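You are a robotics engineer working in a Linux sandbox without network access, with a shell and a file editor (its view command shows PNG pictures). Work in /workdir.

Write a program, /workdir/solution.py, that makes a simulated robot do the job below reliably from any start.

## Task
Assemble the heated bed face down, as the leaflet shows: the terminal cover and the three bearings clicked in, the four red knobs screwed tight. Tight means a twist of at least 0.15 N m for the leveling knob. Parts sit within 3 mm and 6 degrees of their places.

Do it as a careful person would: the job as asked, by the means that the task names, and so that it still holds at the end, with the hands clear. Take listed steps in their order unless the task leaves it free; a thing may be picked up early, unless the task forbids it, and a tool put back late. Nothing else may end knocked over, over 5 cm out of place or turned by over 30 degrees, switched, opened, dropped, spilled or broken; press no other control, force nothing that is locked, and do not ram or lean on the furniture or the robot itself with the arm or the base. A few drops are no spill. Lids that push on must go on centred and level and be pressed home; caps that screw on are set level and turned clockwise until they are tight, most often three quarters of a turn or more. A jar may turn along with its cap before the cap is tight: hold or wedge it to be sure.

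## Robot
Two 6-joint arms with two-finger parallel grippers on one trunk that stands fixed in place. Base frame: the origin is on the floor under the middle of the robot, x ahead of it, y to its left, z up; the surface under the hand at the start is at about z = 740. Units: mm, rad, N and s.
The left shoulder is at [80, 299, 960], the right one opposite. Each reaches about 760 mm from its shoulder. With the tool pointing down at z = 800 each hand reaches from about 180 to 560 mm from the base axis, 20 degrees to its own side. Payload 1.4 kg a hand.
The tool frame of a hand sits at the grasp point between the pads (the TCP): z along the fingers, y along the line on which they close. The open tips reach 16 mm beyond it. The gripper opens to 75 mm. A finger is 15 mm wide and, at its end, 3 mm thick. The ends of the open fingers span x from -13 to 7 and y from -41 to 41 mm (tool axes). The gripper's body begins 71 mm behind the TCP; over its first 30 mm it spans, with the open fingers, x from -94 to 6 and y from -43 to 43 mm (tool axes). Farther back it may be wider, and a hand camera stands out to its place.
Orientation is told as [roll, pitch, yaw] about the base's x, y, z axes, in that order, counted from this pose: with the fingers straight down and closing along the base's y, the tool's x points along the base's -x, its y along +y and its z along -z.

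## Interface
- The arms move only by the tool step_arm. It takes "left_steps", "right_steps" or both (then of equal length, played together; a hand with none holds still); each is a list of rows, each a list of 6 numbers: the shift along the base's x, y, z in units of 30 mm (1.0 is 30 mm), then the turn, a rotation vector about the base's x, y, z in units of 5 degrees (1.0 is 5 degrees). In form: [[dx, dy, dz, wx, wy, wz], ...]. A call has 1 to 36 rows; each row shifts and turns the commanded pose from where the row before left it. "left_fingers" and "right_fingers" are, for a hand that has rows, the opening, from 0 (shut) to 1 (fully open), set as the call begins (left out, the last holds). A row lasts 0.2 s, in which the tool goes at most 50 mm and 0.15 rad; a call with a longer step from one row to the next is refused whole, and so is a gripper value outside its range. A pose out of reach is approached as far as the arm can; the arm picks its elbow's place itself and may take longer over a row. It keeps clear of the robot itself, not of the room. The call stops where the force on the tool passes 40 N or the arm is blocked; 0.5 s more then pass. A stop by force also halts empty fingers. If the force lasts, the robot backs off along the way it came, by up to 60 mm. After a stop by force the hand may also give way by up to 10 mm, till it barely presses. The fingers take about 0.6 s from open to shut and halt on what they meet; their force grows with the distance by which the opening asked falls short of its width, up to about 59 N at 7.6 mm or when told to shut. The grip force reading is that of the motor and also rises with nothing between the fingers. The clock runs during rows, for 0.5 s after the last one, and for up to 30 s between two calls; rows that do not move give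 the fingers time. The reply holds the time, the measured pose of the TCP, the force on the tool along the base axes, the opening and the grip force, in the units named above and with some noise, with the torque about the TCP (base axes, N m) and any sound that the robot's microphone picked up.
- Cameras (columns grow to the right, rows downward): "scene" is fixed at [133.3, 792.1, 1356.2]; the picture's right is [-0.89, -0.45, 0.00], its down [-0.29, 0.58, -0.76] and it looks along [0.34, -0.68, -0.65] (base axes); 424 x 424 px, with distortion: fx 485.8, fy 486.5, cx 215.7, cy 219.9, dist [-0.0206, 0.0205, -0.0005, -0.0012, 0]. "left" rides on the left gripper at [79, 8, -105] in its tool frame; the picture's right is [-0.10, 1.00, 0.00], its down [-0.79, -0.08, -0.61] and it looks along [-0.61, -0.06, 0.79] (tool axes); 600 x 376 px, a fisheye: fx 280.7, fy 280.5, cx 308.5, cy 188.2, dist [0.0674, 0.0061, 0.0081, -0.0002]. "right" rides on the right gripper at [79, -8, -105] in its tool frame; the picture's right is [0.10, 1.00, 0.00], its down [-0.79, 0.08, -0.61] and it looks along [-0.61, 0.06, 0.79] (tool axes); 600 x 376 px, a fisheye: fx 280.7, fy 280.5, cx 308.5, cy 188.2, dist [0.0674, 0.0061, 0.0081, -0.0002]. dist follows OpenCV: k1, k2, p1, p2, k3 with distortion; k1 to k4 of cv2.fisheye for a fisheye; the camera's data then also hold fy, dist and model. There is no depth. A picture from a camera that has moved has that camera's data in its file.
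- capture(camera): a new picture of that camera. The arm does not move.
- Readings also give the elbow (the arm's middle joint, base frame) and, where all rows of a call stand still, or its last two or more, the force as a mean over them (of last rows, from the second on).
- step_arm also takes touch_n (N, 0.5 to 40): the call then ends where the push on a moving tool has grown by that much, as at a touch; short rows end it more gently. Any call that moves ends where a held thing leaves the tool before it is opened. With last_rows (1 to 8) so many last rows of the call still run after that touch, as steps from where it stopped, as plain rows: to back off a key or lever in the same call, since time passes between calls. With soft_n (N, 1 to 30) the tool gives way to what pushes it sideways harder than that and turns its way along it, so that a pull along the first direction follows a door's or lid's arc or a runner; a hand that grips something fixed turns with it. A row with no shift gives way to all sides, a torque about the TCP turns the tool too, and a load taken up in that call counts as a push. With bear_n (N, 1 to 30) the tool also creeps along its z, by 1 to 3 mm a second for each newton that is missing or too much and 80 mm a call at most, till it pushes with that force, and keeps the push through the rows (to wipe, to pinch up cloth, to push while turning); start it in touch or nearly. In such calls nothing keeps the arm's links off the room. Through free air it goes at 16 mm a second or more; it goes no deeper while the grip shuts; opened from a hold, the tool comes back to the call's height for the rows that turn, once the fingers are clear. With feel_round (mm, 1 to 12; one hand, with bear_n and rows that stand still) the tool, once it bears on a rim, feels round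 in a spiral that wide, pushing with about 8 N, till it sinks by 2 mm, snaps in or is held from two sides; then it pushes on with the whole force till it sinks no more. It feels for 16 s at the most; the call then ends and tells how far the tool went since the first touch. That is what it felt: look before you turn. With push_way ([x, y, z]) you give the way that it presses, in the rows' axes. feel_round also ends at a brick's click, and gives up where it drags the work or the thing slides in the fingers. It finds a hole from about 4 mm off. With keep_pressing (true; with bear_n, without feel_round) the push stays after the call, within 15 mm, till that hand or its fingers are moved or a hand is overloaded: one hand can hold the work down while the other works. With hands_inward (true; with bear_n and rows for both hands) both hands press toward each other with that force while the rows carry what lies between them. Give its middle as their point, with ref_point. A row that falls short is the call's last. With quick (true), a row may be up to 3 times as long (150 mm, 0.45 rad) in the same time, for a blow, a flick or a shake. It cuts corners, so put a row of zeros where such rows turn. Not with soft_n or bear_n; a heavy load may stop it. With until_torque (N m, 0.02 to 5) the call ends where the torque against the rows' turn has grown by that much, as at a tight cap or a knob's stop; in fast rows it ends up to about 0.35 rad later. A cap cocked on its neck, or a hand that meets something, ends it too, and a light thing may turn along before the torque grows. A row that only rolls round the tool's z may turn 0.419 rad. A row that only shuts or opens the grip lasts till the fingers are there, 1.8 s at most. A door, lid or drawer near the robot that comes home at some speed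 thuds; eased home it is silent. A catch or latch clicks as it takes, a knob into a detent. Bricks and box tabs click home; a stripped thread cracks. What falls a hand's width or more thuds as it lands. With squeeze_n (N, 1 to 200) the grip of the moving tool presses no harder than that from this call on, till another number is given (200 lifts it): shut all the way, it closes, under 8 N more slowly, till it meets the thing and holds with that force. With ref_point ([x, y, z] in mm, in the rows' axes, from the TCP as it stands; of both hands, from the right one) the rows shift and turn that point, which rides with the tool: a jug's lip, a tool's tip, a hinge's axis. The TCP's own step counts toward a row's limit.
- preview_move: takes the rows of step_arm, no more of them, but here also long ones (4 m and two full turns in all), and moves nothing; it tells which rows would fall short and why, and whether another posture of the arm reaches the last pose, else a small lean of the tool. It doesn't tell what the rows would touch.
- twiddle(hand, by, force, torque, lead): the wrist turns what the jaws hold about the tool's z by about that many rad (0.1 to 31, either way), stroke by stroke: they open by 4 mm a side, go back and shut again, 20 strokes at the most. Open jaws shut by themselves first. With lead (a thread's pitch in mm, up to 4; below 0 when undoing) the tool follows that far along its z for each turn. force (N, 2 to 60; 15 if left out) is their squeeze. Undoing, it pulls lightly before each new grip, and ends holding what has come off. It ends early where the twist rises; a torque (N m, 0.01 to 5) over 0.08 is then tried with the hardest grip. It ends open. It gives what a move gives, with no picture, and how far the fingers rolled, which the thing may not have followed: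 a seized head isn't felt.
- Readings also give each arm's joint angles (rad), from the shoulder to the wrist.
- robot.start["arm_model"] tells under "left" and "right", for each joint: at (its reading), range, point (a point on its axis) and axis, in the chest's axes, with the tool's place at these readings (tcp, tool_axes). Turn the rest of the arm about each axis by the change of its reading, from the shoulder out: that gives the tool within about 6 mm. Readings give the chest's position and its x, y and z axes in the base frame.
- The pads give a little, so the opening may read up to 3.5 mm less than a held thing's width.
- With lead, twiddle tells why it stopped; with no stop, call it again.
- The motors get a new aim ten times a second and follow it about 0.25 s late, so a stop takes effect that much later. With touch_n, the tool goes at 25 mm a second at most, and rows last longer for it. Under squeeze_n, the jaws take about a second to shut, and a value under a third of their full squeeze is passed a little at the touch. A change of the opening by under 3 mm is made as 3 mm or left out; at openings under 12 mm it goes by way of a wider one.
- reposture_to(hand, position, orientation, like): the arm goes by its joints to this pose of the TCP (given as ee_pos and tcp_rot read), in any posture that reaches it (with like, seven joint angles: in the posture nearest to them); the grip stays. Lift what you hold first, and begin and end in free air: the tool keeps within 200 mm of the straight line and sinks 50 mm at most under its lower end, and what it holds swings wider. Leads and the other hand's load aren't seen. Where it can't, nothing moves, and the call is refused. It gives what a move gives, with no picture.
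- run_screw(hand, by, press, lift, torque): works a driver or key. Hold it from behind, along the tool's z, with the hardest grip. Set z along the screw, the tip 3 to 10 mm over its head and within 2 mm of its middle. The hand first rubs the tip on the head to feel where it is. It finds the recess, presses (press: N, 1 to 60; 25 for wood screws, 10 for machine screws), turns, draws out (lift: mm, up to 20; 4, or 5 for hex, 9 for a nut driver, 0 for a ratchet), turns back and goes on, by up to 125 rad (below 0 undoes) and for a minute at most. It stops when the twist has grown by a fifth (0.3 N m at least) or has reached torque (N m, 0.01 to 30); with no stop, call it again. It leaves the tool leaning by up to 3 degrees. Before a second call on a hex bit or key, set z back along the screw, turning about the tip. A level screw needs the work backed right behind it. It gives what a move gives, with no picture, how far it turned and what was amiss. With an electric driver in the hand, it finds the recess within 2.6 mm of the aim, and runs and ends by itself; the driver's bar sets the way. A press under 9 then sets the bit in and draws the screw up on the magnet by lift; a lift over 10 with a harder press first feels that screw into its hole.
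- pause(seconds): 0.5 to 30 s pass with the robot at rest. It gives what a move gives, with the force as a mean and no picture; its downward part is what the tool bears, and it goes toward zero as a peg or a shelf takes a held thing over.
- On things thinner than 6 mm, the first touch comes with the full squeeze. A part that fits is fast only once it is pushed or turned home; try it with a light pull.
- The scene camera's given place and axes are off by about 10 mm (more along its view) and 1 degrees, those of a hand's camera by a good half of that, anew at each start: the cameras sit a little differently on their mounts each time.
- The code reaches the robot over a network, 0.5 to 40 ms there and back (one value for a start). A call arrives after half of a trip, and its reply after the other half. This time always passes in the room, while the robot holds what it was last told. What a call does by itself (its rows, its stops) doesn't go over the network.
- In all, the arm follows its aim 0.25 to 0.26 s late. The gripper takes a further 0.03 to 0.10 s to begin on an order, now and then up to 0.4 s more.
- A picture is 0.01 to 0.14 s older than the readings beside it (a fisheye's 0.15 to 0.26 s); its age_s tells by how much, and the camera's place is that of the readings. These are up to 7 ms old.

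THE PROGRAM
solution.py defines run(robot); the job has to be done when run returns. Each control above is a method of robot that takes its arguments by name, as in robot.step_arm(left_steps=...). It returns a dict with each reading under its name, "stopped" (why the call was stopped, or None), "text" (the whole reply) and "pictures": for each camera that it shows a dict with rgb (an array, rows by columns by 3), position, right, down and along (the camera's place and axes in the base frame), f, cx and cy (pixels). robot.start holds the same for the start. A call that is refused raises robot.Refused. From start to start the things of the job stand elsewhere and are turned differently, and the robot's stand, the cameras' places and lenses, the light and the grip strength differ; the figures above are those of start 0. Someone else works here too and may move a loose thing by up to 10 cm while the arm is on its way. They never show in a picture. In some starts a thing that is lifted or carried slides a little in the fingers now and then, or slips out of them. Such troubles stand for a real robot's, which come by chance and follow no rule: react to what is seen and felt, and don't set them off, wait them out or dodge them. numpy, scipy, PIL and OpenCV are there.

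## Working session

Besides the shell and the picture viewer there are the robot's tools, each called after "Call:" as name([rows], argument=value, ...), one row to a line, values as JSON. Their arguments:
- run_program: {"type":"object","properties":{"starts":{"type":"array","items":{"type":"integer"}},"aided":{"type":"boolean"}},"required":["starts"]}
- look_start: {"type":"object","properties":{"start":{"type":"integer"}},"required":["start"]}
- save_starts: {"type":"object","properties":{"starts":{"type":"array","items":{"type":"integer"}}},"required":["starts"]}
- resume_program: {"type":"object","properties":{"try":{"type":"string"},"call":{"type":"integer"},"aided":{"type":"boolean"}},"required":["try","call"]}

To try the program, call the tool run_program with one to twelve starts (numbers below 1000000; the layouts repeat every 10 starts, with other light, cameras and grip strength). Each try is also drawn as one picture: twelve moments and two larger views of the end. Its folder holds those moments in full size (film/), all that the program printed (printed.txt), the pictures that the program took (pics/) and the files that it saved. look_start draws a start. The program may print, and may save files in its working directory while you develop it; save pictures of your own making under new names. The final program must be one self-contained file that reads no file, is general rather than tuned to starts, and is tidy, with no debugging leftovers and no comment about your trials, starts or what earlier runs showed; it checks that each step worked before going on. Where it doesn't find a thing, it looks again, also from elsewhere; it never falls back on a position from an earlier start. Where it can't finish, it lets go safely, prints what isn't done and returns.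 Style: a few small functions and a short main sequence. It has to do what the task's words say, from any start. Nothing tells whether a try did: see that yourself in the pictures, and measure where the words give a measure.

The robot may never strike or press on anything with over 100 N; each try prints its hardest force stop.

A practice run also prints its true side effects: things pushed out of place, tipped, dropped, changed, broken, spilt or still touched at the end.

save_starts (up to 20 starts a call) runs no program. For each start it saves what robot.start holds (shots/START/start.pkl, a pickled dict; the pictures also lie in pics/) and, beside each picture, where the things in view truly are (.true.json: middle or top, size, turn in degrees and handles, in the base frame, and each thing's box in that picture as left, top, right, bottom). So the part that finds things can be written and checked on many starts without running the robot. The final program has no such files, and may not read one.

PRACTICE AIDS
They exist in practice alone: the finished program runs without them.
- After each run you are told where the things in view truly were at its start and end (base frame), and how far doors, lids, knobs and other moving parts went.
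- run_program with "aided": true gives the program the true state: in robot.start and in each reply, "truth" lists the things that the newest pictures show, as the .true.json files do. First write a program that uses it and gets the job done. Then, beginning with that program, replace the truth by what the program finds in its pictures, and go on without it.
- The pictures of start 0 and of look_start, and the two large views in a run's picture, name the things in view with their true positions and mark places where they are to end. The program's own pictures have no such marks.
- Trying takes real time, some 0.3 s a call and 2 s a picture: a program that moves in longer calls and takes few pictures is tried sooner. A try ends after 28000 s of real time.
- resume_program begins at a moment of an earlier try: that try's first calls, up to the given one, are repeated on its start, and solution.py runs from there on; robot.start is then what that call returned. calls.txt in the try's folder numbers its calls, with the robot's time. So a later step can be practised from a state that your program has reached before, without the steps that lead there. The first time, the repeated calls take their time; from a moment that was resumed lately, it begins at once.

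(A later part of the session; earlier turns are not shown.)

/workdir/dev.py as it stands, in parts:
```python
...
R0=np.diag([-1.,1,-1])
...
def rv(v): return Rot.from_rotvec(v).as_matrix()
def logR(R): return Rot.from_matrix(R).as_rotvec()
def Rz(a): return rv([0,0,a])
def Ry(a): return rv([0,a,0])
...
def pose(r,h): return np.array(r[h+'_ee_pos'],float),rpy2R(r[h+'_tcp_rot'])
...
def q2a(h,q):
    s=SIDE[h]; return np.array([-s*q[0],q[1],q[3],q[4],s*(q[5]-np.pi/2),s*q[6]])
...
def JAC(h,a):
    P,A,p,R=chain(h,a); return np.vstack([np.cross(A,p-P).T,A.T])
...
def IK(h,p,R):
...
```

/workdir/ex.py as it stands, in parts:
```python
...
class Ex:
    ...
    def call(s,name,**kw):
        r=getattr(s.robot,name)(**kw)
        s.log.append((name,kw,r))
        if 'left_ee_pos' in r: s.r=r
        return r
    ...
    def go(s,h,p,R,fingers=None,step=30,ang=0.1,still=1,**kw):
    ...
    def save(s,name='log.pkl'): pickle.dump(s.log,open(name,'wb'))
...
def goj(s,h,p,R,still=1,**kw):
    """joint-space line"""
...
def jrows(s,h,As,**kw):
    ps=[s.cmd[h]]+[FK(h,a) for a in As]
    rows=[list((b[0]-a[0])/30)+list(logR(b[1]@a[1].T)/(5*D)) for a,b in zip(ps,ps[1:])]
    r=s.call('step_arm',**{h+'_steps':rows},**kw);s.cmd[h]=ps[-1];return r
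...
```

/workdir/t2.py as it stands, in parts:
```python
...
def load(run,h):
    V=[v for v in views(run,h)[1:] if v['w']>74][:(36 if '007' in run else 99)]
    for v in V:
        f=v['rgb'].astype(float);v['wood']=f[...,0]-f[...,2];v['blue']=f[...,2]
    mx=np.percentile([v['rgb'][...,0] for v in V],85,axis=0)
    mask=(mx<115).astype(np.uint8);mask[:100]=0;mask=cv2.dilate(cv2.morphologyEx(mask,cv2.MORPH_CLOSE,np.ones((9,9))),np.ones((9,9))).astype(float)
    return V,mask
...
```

View /workdir/v/a.png

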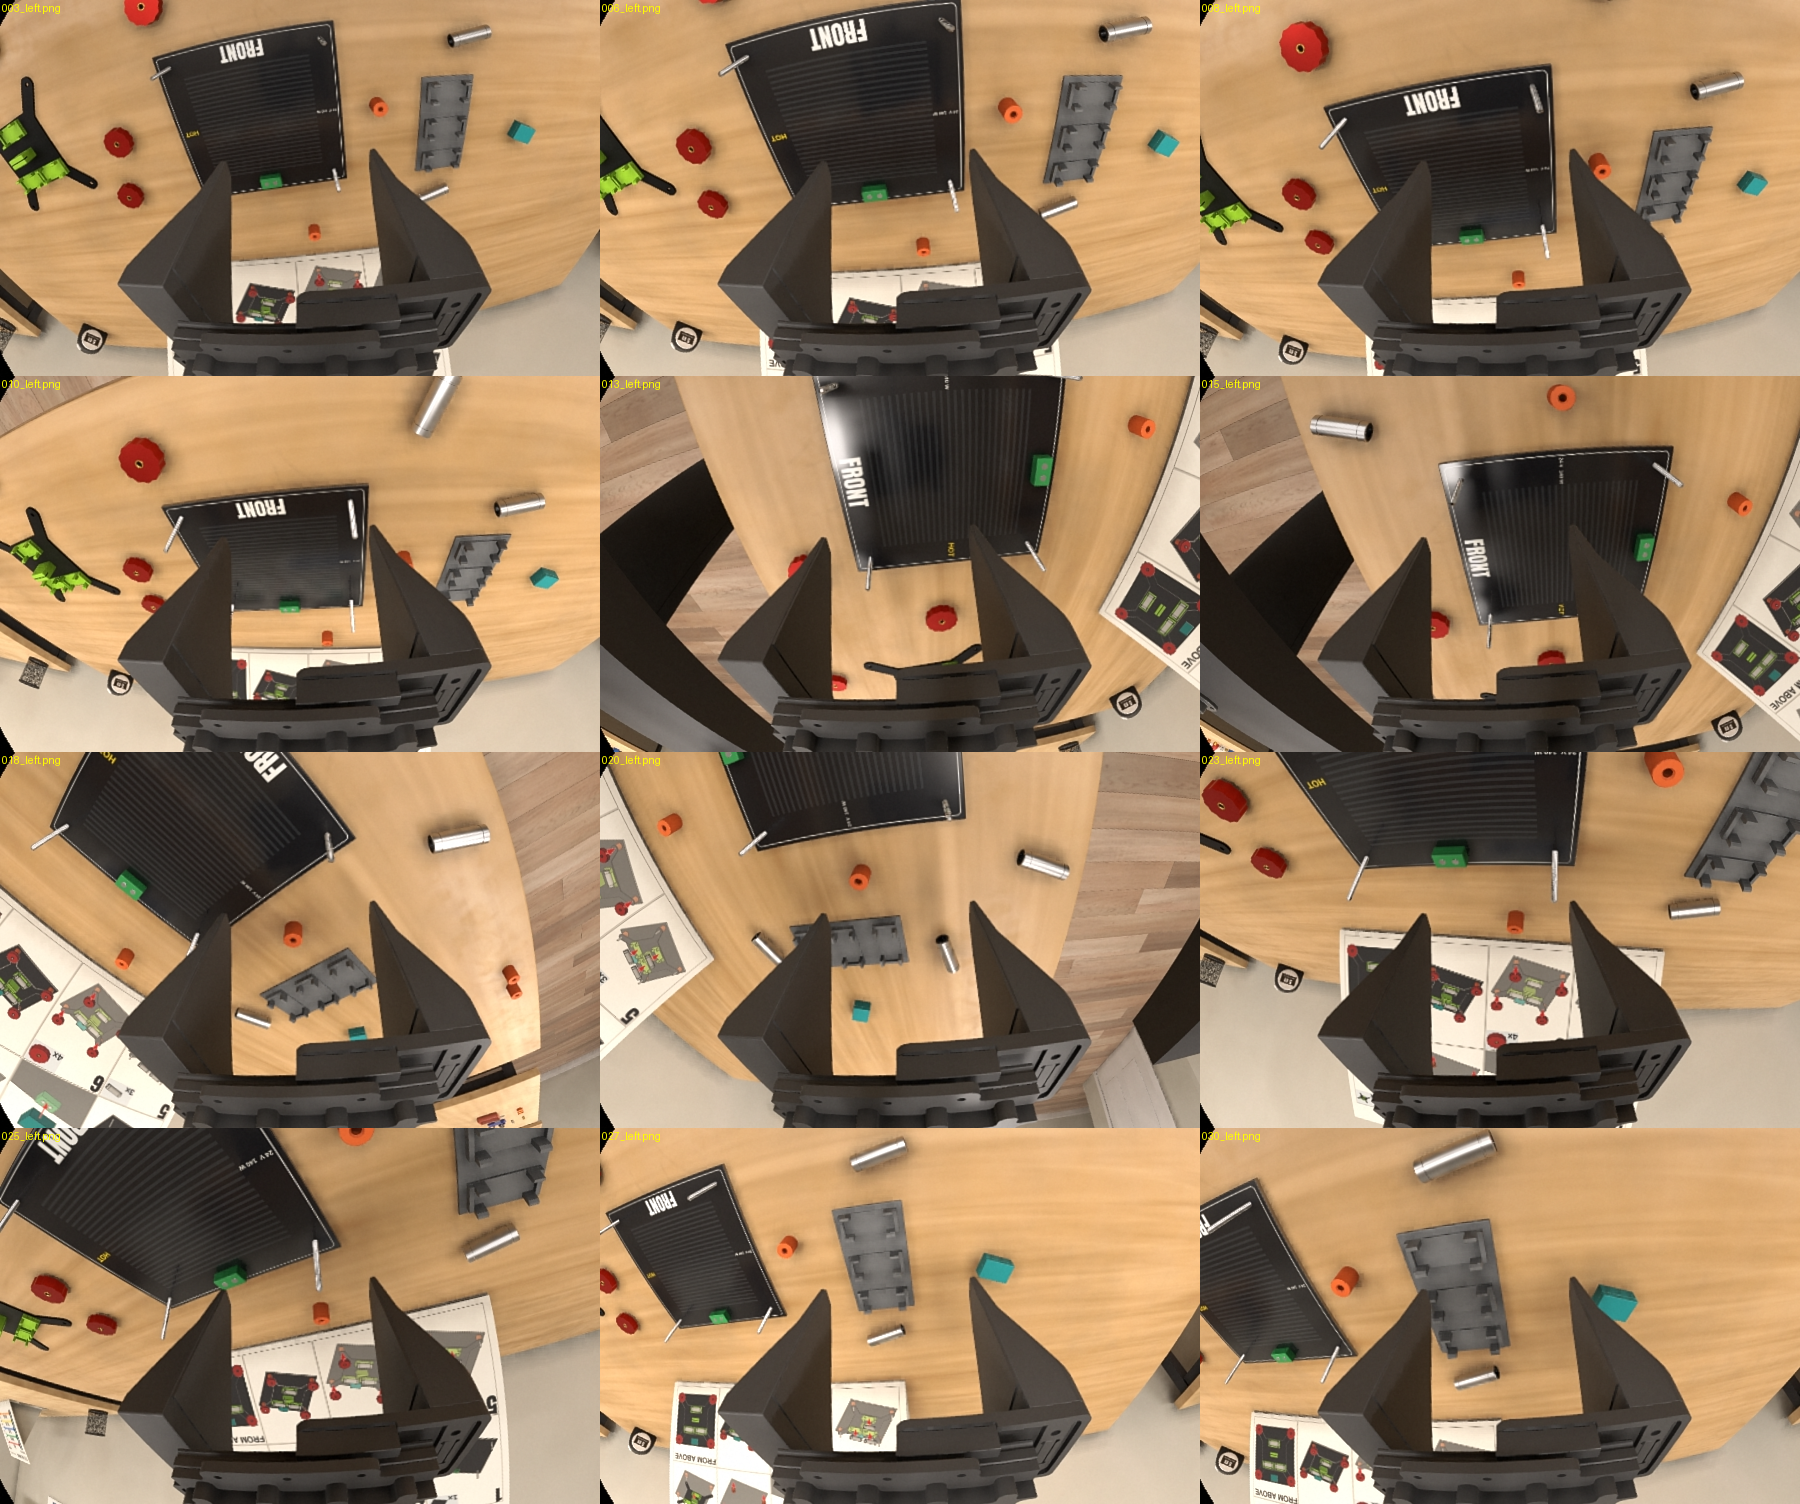

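View /workdir/v/b.png

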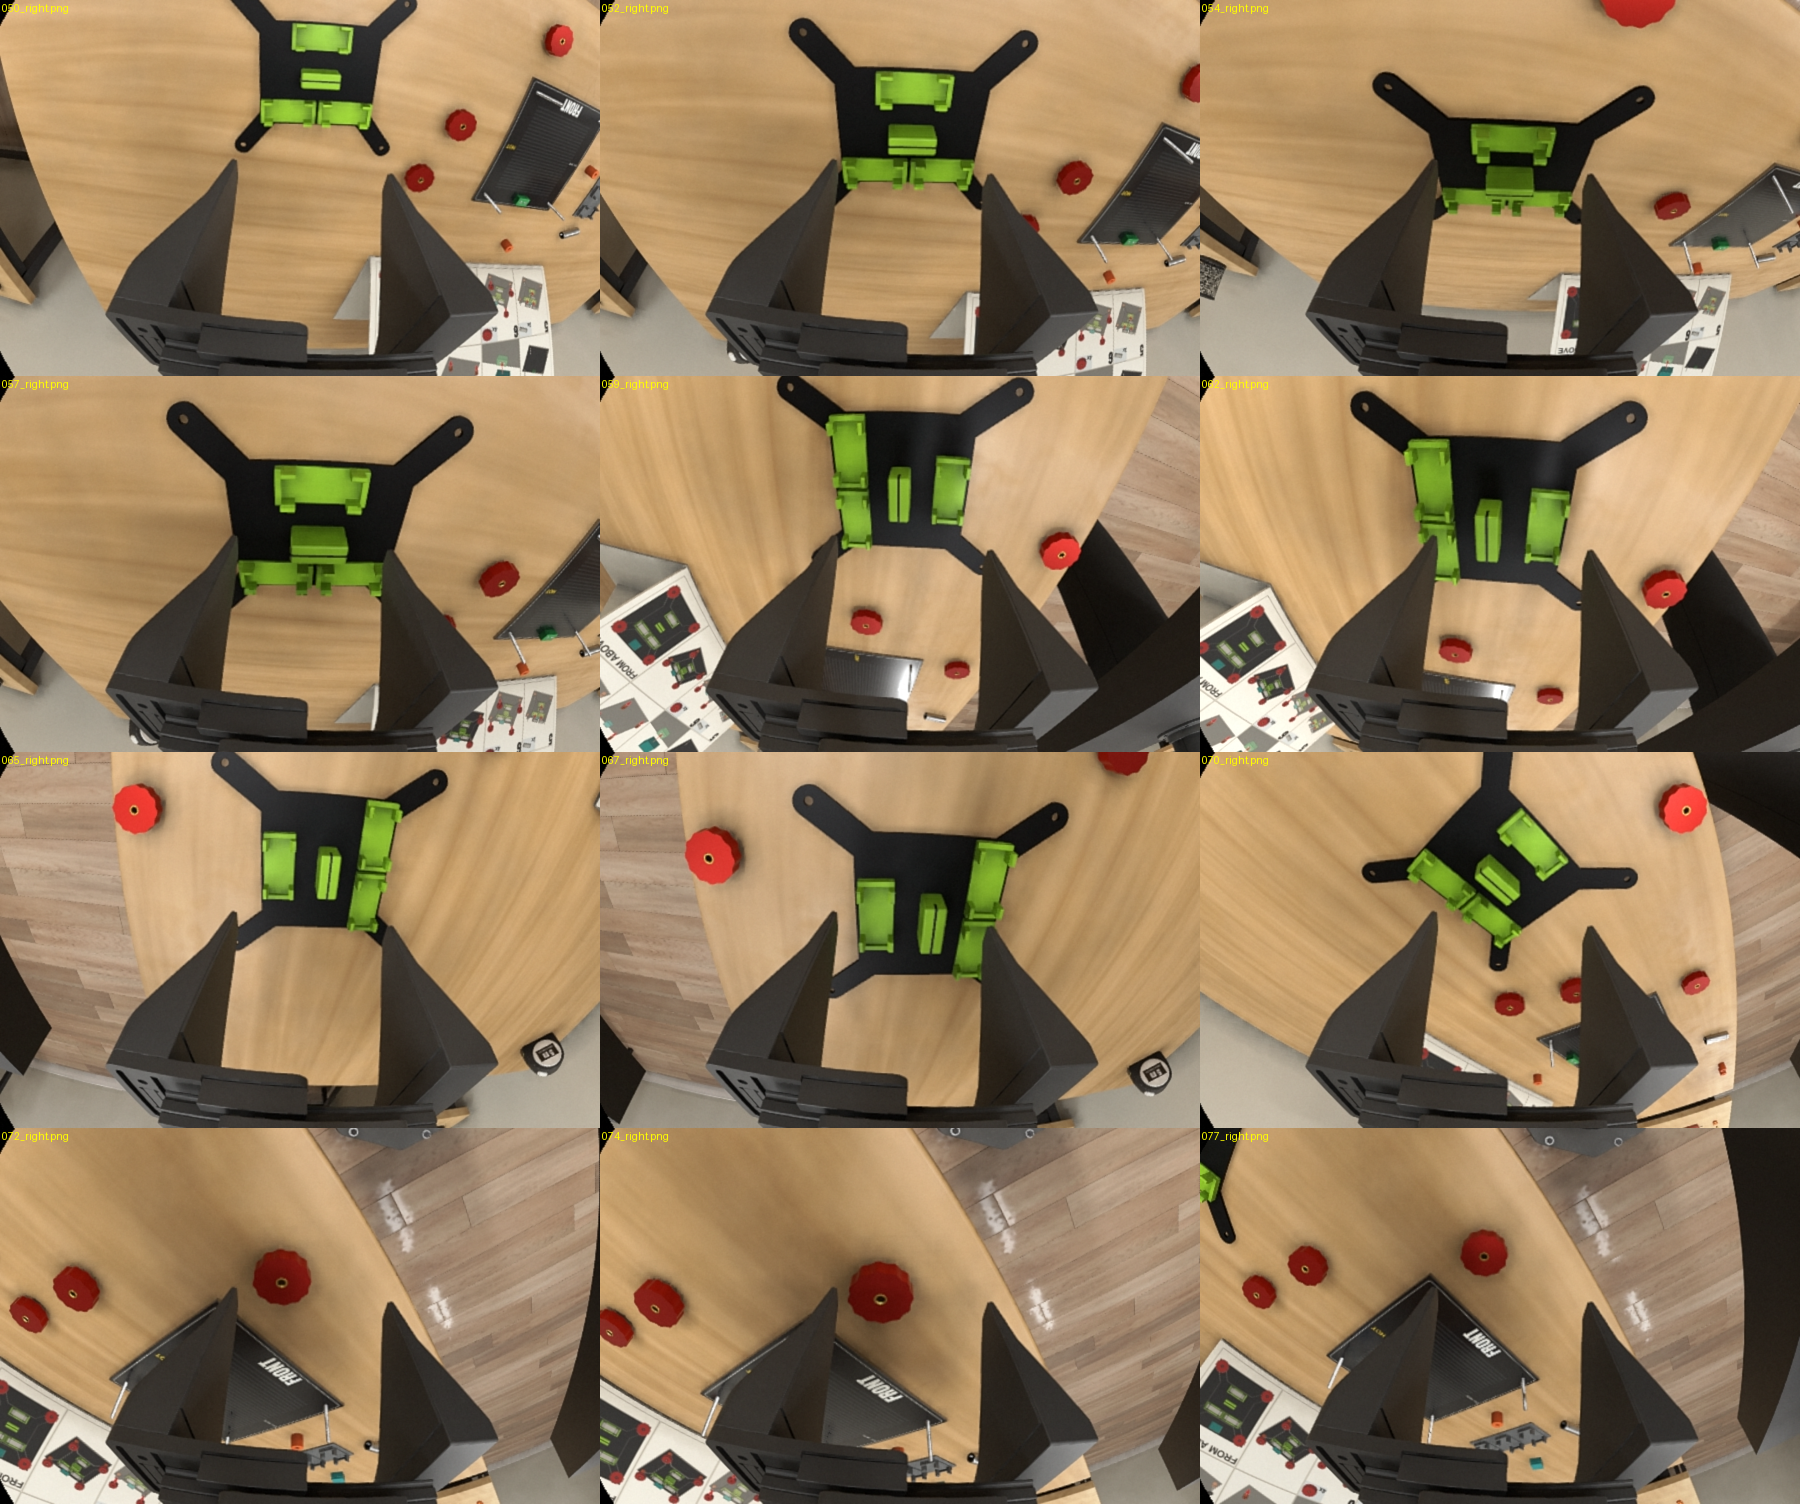

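```bash
cd /workdir && cat > solution.py <<'EOF'
import os,sys
sys.path.insert(0,'/workdir')
from ex import *
def run(robot):
    e=Ex(robot); rng=np.random.default_rng(2);h='left';out=open('o.txt','w')
    e.go('right',[250,-430,950],R0)
    d=np.array([5.5,23,17,15,13,14])/1000.
    for p0,Rb in (([430,150,830],Rz(-20*D)@R0),([560,100,830],Rz(-20*D)@Ry(-25*D)@R0)):
      e.goj(h,p0,Rb)
      c0=IK(h,np.array(p0,float),Rb); dn=np.linalg.solve(JAC(h,c0),[0,0,-1,0,0,0]); print('down',dn*1000,file=out)
      s=np.sign(dn+1e-9)
      def ramp(m,n,hold=1): return [-(d*2+m)]*2+[-m*(1-k/n) for k in range(n+1)]+[0*d]*hold
      def pat(amps,hold): return [z*a*d for k,a in enumerate(amps) for z in [(-1)**k]*hold]+[0*d]
      pats={'r20/1':ramp(.02,1),'r20/3':ramp(.02,3),'r40/2':ramp(.04,2),'r40/6':ramp(.04,6),'r12/6':ramp(.012,6),'d h2 1.4-.7':pat(np.linspace(1.4,.7,10),2),'d h1 1.7-1':pat(np.linspace(1.7,1.,16),1)}
      for name,P in pats.items():
        E=[];X=[]
        try:
          for trial in range(8):
            p=np.array(p0)+rng.normal(size=3)*[1.5,1.5,1.5];c=IK(h,p,Rb)
            e.jrows(h,[c+.5*s*P[0]]+[c+s*k for k in P]);pm,Rm=pose(e.r,h);E.append(IK(h,pm,Rm)-c);X.append(pm-p)
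        except robot.Refused as x: print(name,x,file=out);continue
        print(name,'joint',np.round(1000*np.mean(E,0),1),np.round(1000*np.std(E,0),1),'pos',np.round(np.mean(X,0),1),np.round(np.std(X,0),2),file=out)
    e.save()
EOF
```

```text
(no output)
```

Call:
run_program(starts=[0], aided=true)

```text
start 0: the program ran to its end; ended at 298 s after 108 calls; force stops 0; side effects: none; picture: runs/010_start0/film.png
truly, at the start (base frame, mm): heated bed middle [470.0, 100.0, 763.0], turned -90.0 degrees; silicone spacer middle [638.0, 140.0, 749.0], turned -167.0 degrees; silicone spacer middle [310.0, 474.0, 749.0], turned 56.0 degrees; silicone spacer middle [471.0, 228.0, 749.0], turned -121.0 degrees; silicone spacer middle [309.0, 434.0, 749.0], turned 115.0 degrees; bed carriage middle [441.0, -232.0, 752.0], turned -83.0 degrees; terminal cover middle [523.0, 428.0, 747.0], turned 69.0 degrees; linear bearing middle [402.0, 329.0, 747.0], turned -77.0 degrees; linear bearing middle [315.0, 232.0, 747.0], turned -21.0 degrees; linear bearing middle [602.0, 303.0, 747.0], turned -72.0 degrees; leveling knob middle [331.0, 20.0, 746.0], turned 42.0 degrees; leveling knob middle [534.0, -90.0, 746.0], turned 155.0 degrees; leveling knob middle [459.0, -67.0, 746.0], turned 168.0 degrees; leveling knob middle [296.0, -202.0, 746.0], turned -168.0 degrees; bearing rest middle [505.0, 310.0, 748.0], turned -90.0 degrees
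truly, at the end (base frame, mm): heated bed middle [470.0, 100.0, 763.0], turned -90.0 degrees; silicone spacer middle [638.0, 140.0, 749.0], turned -167.0 degrees; silicone spacer middle [310.0, 474.0, 749.0], turned 56.0 degrees; silicone spacer middle [471.0, 228.0, 749.0], turned -121.0 degrees; silicone spacer middle [309.0, 434.0, 749.0], turned 115.0 degrees; bed carriage middle [441.0, -232.0, 752.0], turned -83.0 degrees; terminal cover middle [523.0, 428.0, 747.0], turned 69.0 degrees; linear bearing middle [402.0, 329.0, 747.0], turned -77.0 degrees; linear bearing middle [315.0, 232.0, 747.0], turned -21.0 degrees; linear bearing middle [602.0, 303.0, 747.0], turned -72.0 degrees; leveling knob middle [331.0, 20.0, 746.0], turned 42.0 degrees; leveling knob middle [534.0, -90.0, 746.0], turned 155.0 degrees; leveling knob middle [459.0, -67.0, 746.0], turned 168.0 degrees; leveling knob middle [296.0, -202.0, 746.0], turned -168.0 degrees; leaflet middle [786.0, 100.0, 873.0], turned -93.0 degrees; bearing rest middle [505.0, 310.0, 748.0], turned -90.0 degrees
```

```bash
cd /workdir && cat $(ls -d runs/* | tail -1)/o.txt
```

```text
down [ 0.      1.3219  1.8397 -3.1616 -0.     -0.    ]
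r20/1 joint [ -4.2 -22.7  -8.4  13.5 -14.3 -13.9] [2.7 3.8 6.4 6.9 1.8 2.8] pos [ 0.8 -4.  10.9] [0.79 1.15 1.56]
r20/3 joint [ -5.9 -22.9  -7.8   9.3 -13.1 -12.3] [1.9 2.6 6.  4.6 2.6 2.1] pos [ 1.3 -4.8 10.7] [0.94 0.37 0.8 ]
r40/2 joint [ -2.9 -21.   -5.1   9.6 -12.9 -13.9] [1.8 4.9 8.7 5.  2.  1.7] pos [ 0.7 -3.2  9.4] [1.13 0.8  1.01]
r40/6 joint [ -7.7 -22.4  -8.    8.1  -9.4  -9.5] [2.  3.7 5.1 2.1 2.  1.9] pos [ 1.5 -5.2 10.5] [0.69 0.97 0.61]
r12/6 joint [-10.1 -27.9   1.4   1.8  -7.   -5.2] [1.9 3.3 6.2 4.4 1.5 2.6] pos [ 0.5 -5.6 10.5] [1.23 0.56 1.05]
d h2 1.4-.7 joint [ -5.8  -6.2  17.6 -10.4   6.3  10.9] [1.9 5.3 7.  3.8 0.9 1.2] pos [-2.8 -0.7 -1.5] [1.04 1.05 1.99]
d h1 1.7-1 joint [ -5.6  -4.   21.4 -11.2   8.1  12.3] [2.2 3.3 6.5 2.7 0.7 2. ] pos [-3.9  0.  -3.1] [1.64 1.02 1.64]
down [-0.      1.0527  2.1051 -3.1578 -0.      0.    ]
r20/1 joint [ -7.8 -33.2   8.5   2.6  -6.4  -4.7] [ 3.4  8.6 14.7  7.5  2.2  2.4] pos [-1.  -5.1 14.4] [1.88 1.26 0.71]
r20/3 joint [ -9.6 -38.1  15.6  -1.1  -4.3  -2.4] [ 1.5  7.1 10.4  6.   1.5  1.9] pos [-1.8 -5.5 15. ] [0.92 0.99 1.89]
r40/2 joint [ -8.4 -33.3  10.9   6.6  -4.4  -2.3] [ 2.6  6.8 10.6  6.8  1.1  2.7] pos [-2.5 -4.6 13.4] [0.86 1.44 1.17]
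r40/6 joint [ -9.7 -39.1  16.1  -2.5  -5.   -5.4] [2.1 3.8 7.4 4.3 1.9 1.5] pos [-1.5 -5.7 15.4] [0.75 1.02 0.77]
r12/6 joint [ -7.7 -42.   22.3  -7.2  -7.8  -5.2] [1.6 2.3 4.7 3.5 2.9 1.8] pos [-1.6 -5.  15.3] [0.45 0.79 1.16]
d h2 1.4-.7 joint [  1.8 -15.6  34.  -20.1   3.    4.2] [ 2.   6.7 12.5  6.6  1.1  1.7] pos [-2.4  2.4 -1.2] [2.13 0.78 2.96]
d h1 1.7-1 row 3 steps farther than a row can; nothing moved
```

```bash
cd /workdir && cat > t7.py <<'EOF'
from ex import *
L=pickle.load(open('runs/010_start0/log.pkl','rb'));h='left'
p,R=pose(L[0][2],h)
for i,(n,kw,r) in enumerate(L[1:]):
    for row in kw.get(h+'_steps',[]):
        p=p+30*np.array(row[:3]);R=rv(np.array(row[3:])*5*D)@R
    pm,Rm=pose(r,h);c=IK(h,p,R)
    if i<70:print(i,np.round(pm-p,1),np.round(logR(Rm@R.T)*1000,1),np.round(1000*(q2a(h,r[h+'_joint angles'])-c),1),r[h+'_wrist_force'],round(r['t']-L[i][2]['t'],2),len(kw.get(h+'_steps',[])))
print(L[20][2]['text'])
EOF
python t7.py; sed -n 5,8p runs/010_start0/calls.txt | cut -c1-400
```

```text
0 [0.  0.2 0. ] [0. 0. 1.] [ 0.7 -1.5  1.2 -0.4 -0.9 -0.7] [-0.3, 0.2, 0.1] 3.3 0
1 [-6.1  4.4  3.2] [ 6.9 13.5 16.1] [  6.6 -17.9  20.3  14.    0.2   9.5] [-6.4, 2.8, 0.6] 2.9 12
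2 [ 0.  -5.4 12.3] [-20.6  -9.4 -19.1] [ -6.  -22.9 -15.9  22.2 -15.8 -12.9] [0.3, -0.1, 2.3] 1.8 6
3 [ 1.5 -2.7 12.2] [-16.8 -10.8 -16. ] [ -1.  -22.2 -14.2  21.8 -11.8 -13.9] [0.3, -1.3, 1.9] 1.7 6
4 [-0.5 -6.1  9.8] [-18.5  -3.8 -17. ] [ -9.4 -15.8 -13.1  18.3 -13.8  -9.5] [1.4, -1.4, 2.4] 1.7 6
5 [ 1.7 -3.2  8.9] [-22.2 -10.9 -17.1] [ -0.8 -18.3  -5.8   8.5 -17.8 -18.1] [-0.1, -0.7, 2.5] 1.7 6
6 [ 1.3 -4.2 13.3] [-18.6 -15.4 -21.1] [ -4.5 -26.9 -12.5  17.9 -11.8 -16.4] [0.8, -0.5, 3.3] 1.7 6
7 [ 1.5 -3.  11.2] [-21.2 -16.6 -19.1] [ -2.  -27.3  -4.5   9.2 -13.8 -16.9] [-0.3, -0.1, 1.6] 1.7 6
8 [ 0.4 -4.4 10.6] [-20.6  -9.4 -17.1] [ -4.8 -20.9 -11.6  15.9 -15.8 -14.1] [0.6, -0.8, 2.7] 1.7 6
9 [ 0.1 -3.1  8.8] [-19.8 -12.9 -19.1] [ -3.7 -24.4   4.    2.8 -13.8 -15.2] [0.7, -1.2, 3.2] 1.7 6
10 [ 0.3 -5.2 11.5] [-18.6 -15.5 -18.1] [ -6.6 -27.5  -4.9  10.8 -11.8 -10.3] [-0.2, -0.8, 2.6] 2.2 8
11 [ 2.3 -5.1 11.2] [-21.2 -16.6 -18.1] [ -4.9 -20.7 -12.9  11.1 -13.8 -12. ] [0.7, -1.0, 2.4] 2.1 8
12 [ 1.9 -4.9 11.6] [-21.6 -12.2 -17.1] [ -3.9 -18.2 -17.9  17.5 -13.8 -14. ] [1.2, -0.1, 3.0] 2.1 8
13 [ 0.7 -4.5 11. ] [-22.4 -14.  -21.1] [ -6.  -25.9  -4.6   7.9 -13.8 -14.9] [1.1, -1.3, 2.7] 2.1 8
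14 [ 2.4 -5.1 10.6] [-19.7 -18.3 -19.1] [ -4.9 -22.3  -7.8   5.5 -11.8 -13. ] [-0.1, -0.3, 1.9] 2.1 8
15 [ 1.7 -4.1  9.5] [-24.  -15.6 -17.1] [ -2.7 -23.5  -2.8   1.6 -15.8 -15.3] [0.6, -0.6, 2.9] 2.2 8
16 [ 1.6 -4.7 10.9] [-15.1 -14.6 -18. ] [ -7.1 -20.2 -11.5  14.   -8.8 -10.9] [0.1, -0.6, 1.4] 2.1 8
17 [-0.5 -5.1  9.3] [-17.9 -13.6 -18. ] [ -7.9 -24.2   2.5   3.1 -11.8  -9. ] [-0.6, -0.3, 1.4] 2.1 8
18 [-0.6 -4.3  9.9] [-20.9 -10.3 -18.1] [ -5.6 -25.    1.5   5.9 -13.8 -10.3] [0.2, -1.1, 1.4] 1.9 7
19 [-0.9 -2.9  8.6] [-17.5 -12.7 -18. ] [ -4.1 -26.3   9.2   1.5 -11.8 -12.8] [0.3, -1.3, 2.3] 1.9 7
20 [ 0.2 -2.9  7.6] [-16.1  -8.9 -14. ] [ -1.7 -18.5  -1.1   5.  -11.8 -10.3] [-0.6, -1.0, 2.7] 1.9 7
21 [ 2.5 -4.2 10.3] [-15.3 -12.4 -19. ] [ -4.9 -14.6 -20.   17.  -10.8 -16. ] [1.3, -0.8, 2.1] 1.9 7
22 [ 0.9 -2.  11. ] [-16.8 -10.8 -16. ] [ -0.6 -22.3  -8.   16.7 -11.8 -16.3] [0.4, -0.1, 2.7] 2.0 7
23 [ 1.7 -3.9  9.2] [-18.7 -10.1 -16. ] [ -2.3 -16.  -11.2  11.6 -11.8 -11.6] [1.0, 0.2, 2.5] 1.9 7
24 [ 1.9 -3.2  8.7] [-20.6  -9.4 -16.1] [ -1.8 -15.5 -11.6  10.6 -15.8 -16.1] [-0.1, -0.7, 2.9] 1.9 7
25 [ 0.3 -2.3 10. ] [-18.7 -10.1 -18. ] [ -0.3 -25.   -0.9   9.3 -13.8 -17.7] [0.7, -0.4, 2.2] 1.9 7
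26 [ 0.7 -4.3 11.1] [-19.3 -17.3 -18.1] [ -6.  -27.9  -2.    7.3 -11.8 -12.9] [0.6, -1.6, 1.4] 2.7 11
27 [ 1.1 -4.8 11.4] [-19.6 -18.3 -16.1] [ -7.1 -28.4  -1.5   5.4 -11.8 -10.9] [0.7, -0.5, 2.2] 2.7 11
28 [ 1.8 -5.1 10.5] [-15.6 -18.7 -19. ] [ -7.2 -22.5  -8.6   8.5  -8.8 -11.8] [-0.7, -0.3, 2.0] 2.8 11
29 [ 1.1 -6.1 10.3] [-15.6 -18.7 -19. ] [-11.4 -22.3  -8.2   7.9  -6.8  -9.6] [-0.3, -1.2, 2.8] 2.7 11
30 [ 2.4 -5.6 10.5] [-15.8 -16.5 -18. ] [ -8.  -18.8 -16.1  12.3  -6.8  -9.9] [1.1, -0.4, 2.5] 2.7 11
31 [ 1.7 -6.9 10.3] [-19.3 -17.4 -16.1] [ -9.2 -20.1 -11.5   8.  -10.8  -4.7] [-0.3, -0.3, 2.2] 2.7 11
32 [ 0.8 -3.6  9.3] [-16.2 -12.1 -16. ] [ -5.1 -22.1  -3.5   6.9 -10.8 -11.8] [-0.4, -0.5, 3.6] 2.7 11
33 [ 2.7 -5.1 10.3] [-14.6 -19.1 -16. ] [ -7.7 -18.6 -11.9   7.9  -6.8  -8.3] [0.9, -1.8, 2.2] 2.7 11
34 [ 0.3 -5.2 10.8] [-13.5 -16.3 -16. ] [ -9.7 -23.4  -8.   11.8  -6.8  -7.3] [-0.6, 0.6, 2.6] 2.7 11
35 [ 1.9 -4.5  9.9] [-14.2 -18.2 -15. ] [ -6.5 -20.4  -7.2   7.   -6.8  -8.5] [-1.2, -0.6, 2.3] 2.8 11
36 [ 0.7 -5.8 11. ] [-17.6 -21.2 -19. ] [-10.8 -28.8   1.5   1.7  -6.8  -8.2] [1.3, -0.9, 3.0] 2.7 11
37 [ 0.6 -5.4 10. ] [-14.4 -21.3 -16. ] [ -9.5 -27.8   3.2  -0.9  -6.8  -5.4] [-0.4, -0.6, 3.6] 2.7 11
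38 [-2.2 -5.8  8.3] [-12.5 -13.5 -14. ] [-11.5 -26.8  10.8  -0.5  -6.8  -2.4] [-1.9, 1.4, 1.5] 2.7 11
39 [ 1.1 -5.4 11.4] [-20.1 -22.4 -13.1] [ -7.3 -29.8   0.2   0.9  -8.8  -4.6] [0.7, 0.3, 2.2] 2.7 11
40 [ 1.9 -6.4 12.1] [-17.  -25.7 -16. ] [-12.1 -28.2  -4.9   3.4  -4.8  -3.9] [-0.3, -0.7, 3.2] 2.8 11
41 [-0.1 -6.3 10.1] [-16.3 -23.8 -14. ] [-11.9 -32.5   7.   -3.1  -4.8  -2. ] [1.5, -0.9, 2.4] 2.8 11
42 [-2.4 -2.9 -3.2] [6.1 2.1 3.1] [-10.3   1.8   8.7  -9.2   5.2  13.4] [0.6, 0.6, -0.2] 4.9 22
43 [-3.   0.5 -2.6] [7.6 0.5 8.1] [ -1.8  -5.5  18.5 -11.6   7.2  10.9] [2.6, -1.2, -0.7] 4.9 22
44 [-4.7 -0.4 -3. ] [7.  1.7 3.1] [ -7.1  -7.7  28.3 -15.2   5.2  10.1] [2.0, -1.4, 0.5] 4.9 22
45 [-3.5 -0.8 -3. ] [5.4 0.2 7.1] [ -4.4  -6.4  23.8 -14.9   5.2  11.5] [3.0, -1.2, -0.7] 4.9 22
46 [-3.8  0.7 -3.1] [8.3 2.3 7. ] [ -3.6  -5.   24.1 -11.7   7.2  10.6] [-1.6, 0.5, -1.0] 4.9 22
47 [-1.9 -1.2  2.4] [ 4.2 -9.   3.1] [ -6.4 -15.9  15.7  -8.4   7.2  10.5] [-1.1, 0.7, 0.2] 4.9 22
48 [-1.8 -0.9  0.6] [ 4.9 -7.1  5.1] [ -5.1 -10.4  15.7  -9.    7.2  10.2] [-0.4, 0.6, 0.5] 5.0 22
49 [-1.5 -0.7 -0.4] [ 6.6 -2.4  5.1] [-4.5 -5.2 10.8 -5.2  7.2 10.5] [-3.5, 0.8, -0.8] 4.9 22
50 [-5.8  0.1 -5.3] [13.2 10.1  7. ] [ -5.5  -0.6  26.  -11.    7.2  12.6] [-0.7, 0.3, -1.9] 4.1 18
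51 [-1.6 -2.1 -0.4] [ 4.9 -7.1  4.1] [ -6.7  -8.   14.6 -13.2   7.2  10.7] [1.6, -0.1, 0.6] 4.1 18
52 [-5.7  1.4 -5.2] [11.6  8.6  7. ] [ -4.   -2.   28.6 -12.2   7.2  12.1] [2.0, -0.9, -1.5] 4.1 18
53 [-5.2 -0.3 -3.5] [10.2  1.7  7. ] [ -6.9  -6.8  28.6 -16.4   7.2  14. ] [0.9, -0.3, -0.4] 4.1 18
54 [-2.7 -0.3 -1.1] [ 8.5 -3.1  2.1] [-7.1 -5.4 15.8 -9.   9.2  8.2] [-2.7, -0.5, 0.7] 4.2 18
55 [-1.7  0.5 -2.3] [ 7.6  0.5 10.1] [-1.  -1.1 11.7 -7.2  7.2 12.1] [0.4, 0.5, -0.7] 4.1 18
56 [-3.7  1.3 -3.9] [11.5  5.4  9. ] [-2.5 -1.1 19.9 -8.4  7.2 11.6] [-1.9, 0.5, -1.2] 4.1 18
57 [-5.  -0.2 -3.4] [11.2  4.5  7. ] [ -6.3  -4.2  24.6 -10.9   9.2  13.4] [-2.6, 0.7, -0.6] 4.1 18
58 [-9.8 -1.7  8.3] [-7.7 13.7 10.6] [ -6.6 -38.7  34.2  14.   -3.9  20.8] [-8.7, 3.2, -0.4] 1.7 6
59 [ 1.6 -2.6 15.1] [-14.5 -20.9 -14. ] [ -1.  -30.2   2.3   3.4 -10.3  -8. ] [0.2, -0.6, 2.8] 1.7 6
60 [-1.5 -5.7 14.8] [-10.7 -15.9 -14.1] [ -9.9 -32.2   5.5   7.2  -4.3  -3. ] [-0.2, -0.7, 2.7] 1.8 6
61 [-3.7 -4.6 15. ] [-11.4 -17.8 -16.1] [ -9.1 -45.5  31.6  -7.6  -5.8  -4.9] [-1.1, 0.1, 2.0] 1.7 6
62 [ 2.1 -5.1 14. ] [ -8.9 -18.7 -14.8] [ -7.3 -18.2 -17.1  13.9  -3.3  -7.2] [-2.3, 0.5, 2.0] 1.7 6
63 [-0.2 -4.6 13.2] [-11.1 -16.9 -13.1] [ -6.5 -27.6   2.3   3.8  -5.8  -4.1] [2.4, -1.7, 2.6] 1.7 6
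64 [-1.4 -4.3 14.4] [-13.5 -18.1 -15. ] [ -6.1 -33.6  10.6   2.6  -7.1  -4.7] [0.5, 0.0, 2.6] 1.7 6
65 [-2.6 -6.8 15.2] [-12.7 -23.7 -15.7] [-11.7 -41.6  22.8  -5.7  -3.9  -0.2] [1.5, -0.2, 2.4] 1.7 6
66 [-2.1 -6.7 13.5] [-11.3 -20.  -15.7] [-12.2 -34.8  15.1  -1.8  -4.5  -1.5] [0.6, -0.9, 3.3] 1.7 6
67 [-2.6 -4.3 11.5] [ -8.7 -15.6 -11.2] [ -8.5 -34.5  22.3  -4.3  -2.8  -2.1] [-2.0, 0.1, 1.4] 2.2 8
68 [ 0.1 -7.7 16.6] [-13.3 -25.6 -13.7] [-13.3 -32.3  -1.5   5.3  -2.7   0.3] [-0.9, 0.2, 2.7] 2.1 8
69 [-0.8 -5.1 13.3] [-10.5 -18.1 -11.7] [ -8.1 -30.1   8.    0.5  -3.4  -3.4] [-2.3, 0.0, 1.0] 2.1 8
t: 40.7
left_ee_pos: [427.0, 147.3, 840.4]
left_tcp_rot: [-0.012, -0.018, -0.367]
left_wrist_force: [0.3, -1.3, 2.3]
left_torque: [-0.07, 0.09, -0.07]
left_width: 75.0
left_finger_force: 0.0
left_joint angles: [0.387, 0.733, 0.0, 1.381, 1.012, 1.559, 0.021]
left_elbow: [242.0, 226.0, 1155.9]
right_ee_pos: [246.2, -427.8, 951.1]
right_tcp_rot: [-0.003, 0.006, -0.005]
right_wrist_force: [-3.0, 1.9, -1.1]
right_torque: [-0.05, 0.07, -0.04]
right_width: 75.0
right_finger_force: 0.0
right_joint angles: [-0.504, -0.021, 0.0, 1.963, 1.204, 1.578, -0.499]
right_elbow: [72.8, -306.9, 1224.0]
left joints allow a turn about the tool's z of: [2.094, -2.094]
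chest position: [0.0, 0.0, 959.9]
chest axes: [[1.0, 0.0, 0.0], [0.0, 1.0, 0.0], [0.0, 0.0, 1.0]]
5 11.4 s step_arm
6 13.1 s step_arm
7 14.8 s step_arm
8 16.5 s step_arm
```

```bash
cd /workdir && cat > solution.py <<'EOF'
import os,sys
sys.path.insert(0,'/workdir')
from ex import *
def run(robot):
    e=Ex(robot); rng=np.random.default_rng(2);h='left';out=open('o.txt','w')
    e.go('right',[250,-430,950],R0)
    p0=np.array([380,200,830.]);Rb=Rz(-20*D)@R0
    e.goj(h,p0,Rb)
    print(robot.preview_move(left_steps=[[0,0,0,0,0,0]]),file=out)
    print(robot.preview_move(left_steps=[[20,0,0,0,0,0]]),file=out)
    def rep(tag):
        pm,Rm=pose(e.r,h);p,R=e.cmd[h]
        print(tag,np.round(pm-p,1),np.round(logR(Rm@R.T)*1000,1),np.round(1000*(q2a(h,e.r[h+'_joint angles'])-IK(h,p,R)),1),file=out)
    a=np.array([.5,.5,1,.5,.5,.5]);z=a*0
    for k in range(10):
        e.call('step_arm',left_steps=[list(x) for x in (a,z,-a/2,-a/2,z)]);rep('same')
    for k in range(8):
        e.call('step_arm',left_steps=[list(x) for x in (a,z,-a/2,-a/2,z)])
        e.call('step_arm',left_steps=[list(z)]);rep('same+0')
    for k in range(30):
        e.go(h,e.cmd[h][0]+[0,0,-.5],Rb,still=0);rep('z-.5')
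    for k in range(20):
        e.go(h,e.cmd[h][0]+[0,-.5,0],Rb,still=0);rep('y-.5')
    e.save()
EOF
```

```text
(no output)
```

Call:
run_program(starts=[0], aided=true)

```text
start 0: the program ran to its end; ended at 74 s after 80 calls; force stops 0; side effects: none; picture: runs/011_start0/film.png
truly, at the start (base frame, mm): heated bed middle [470.0, 100.0, 763.0], turned -90.0 degrees; silicone spacer middle [638.0, 140.0, 749.0], turned -167.0 degrees; silicone spacer middle [310.0, 474.0, 749.0], turned 56.0 degrees; silicone spacer middle [471.0, 228.0, 749.0], turned -121.0 degrees; silicone spacer middle [309.0, 434.0, 749.0], turned 115.0 degrees; bed carriage middle [441.0, -232.0, 752.0], turned -83.0 degrees; terminal cover middle [523.0, 428.0, 747.0], turned 69.0 degrees; linear bearing middle [402.0, 329.0, 747.0], turned -77.0 degrees; linear bearing middle [315.0, 232.0, 747.0], turned -21.0 degrees; linear bearing middle [602.0, 303.0, 747.0], turned -72.0 degrees; leveling knob middle [331.0, 20.0, 746.0], turned 42.0 degrees; leveling knob middle [534.0, -90.0, 746.0], turned 155.0 degrees; leveling knob middle [459.0, -67.0, 746.0], turned 168.0 degrees; leveling knob middle [296.0, -202.0, 746.0], turned -168.0 degrees; bearing rest middle [505.0, 310.0, 748.0], turned -90.0 degrees
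truly, at the end (base frame, mm): heated bed middle [470.0, 100.0, 763.0], turned -90.0 degrees; silicone spacer middle [638.0, 140.0, 749.0], turned -167.0 degrees; silicone spacer middle [310.0, 474.0, 749.0], turned 56.0 degrees; silicone spacer middle [471.0, 228.0, 749.0], turned -121.0 degrees; silicone spacer middle [309.0, 434.0, 749.0], turned 115.0 degrees; bed carriage middle [441.0, -232.0, 752.0], turned -83.0 degrees; terminal cover middle [523.0, 428.0, 747.0], turned 69.0 degrees; linear bearing middle [402.0, 329.0, 747.0], turned -77.0 degrees; linear bearing middle [315.0, 232.0, 747.0], turned -21.0 degrees; linear bearing middle [602.0, 303.0, 747.0], turned -72.0 degrees; leveling knob middle [331.0, 20.0, 746.0], turned 42.0 degrees; leveling knob middle [534.0, -90.0, 746.0], turned 155.0 degrees; leveling knob middle [459.0, -67.0, 746.0], turned 168.0 degrees; leveling knob middle [296.0, -202.0, 746.0], turned -168.0 degrees; bearing rest middle [505.0, 310.0, 748.0], turned -90.0 degrees; leaflet middle [786.0, 100.0, 873.0], turned -93.0 degrees
```

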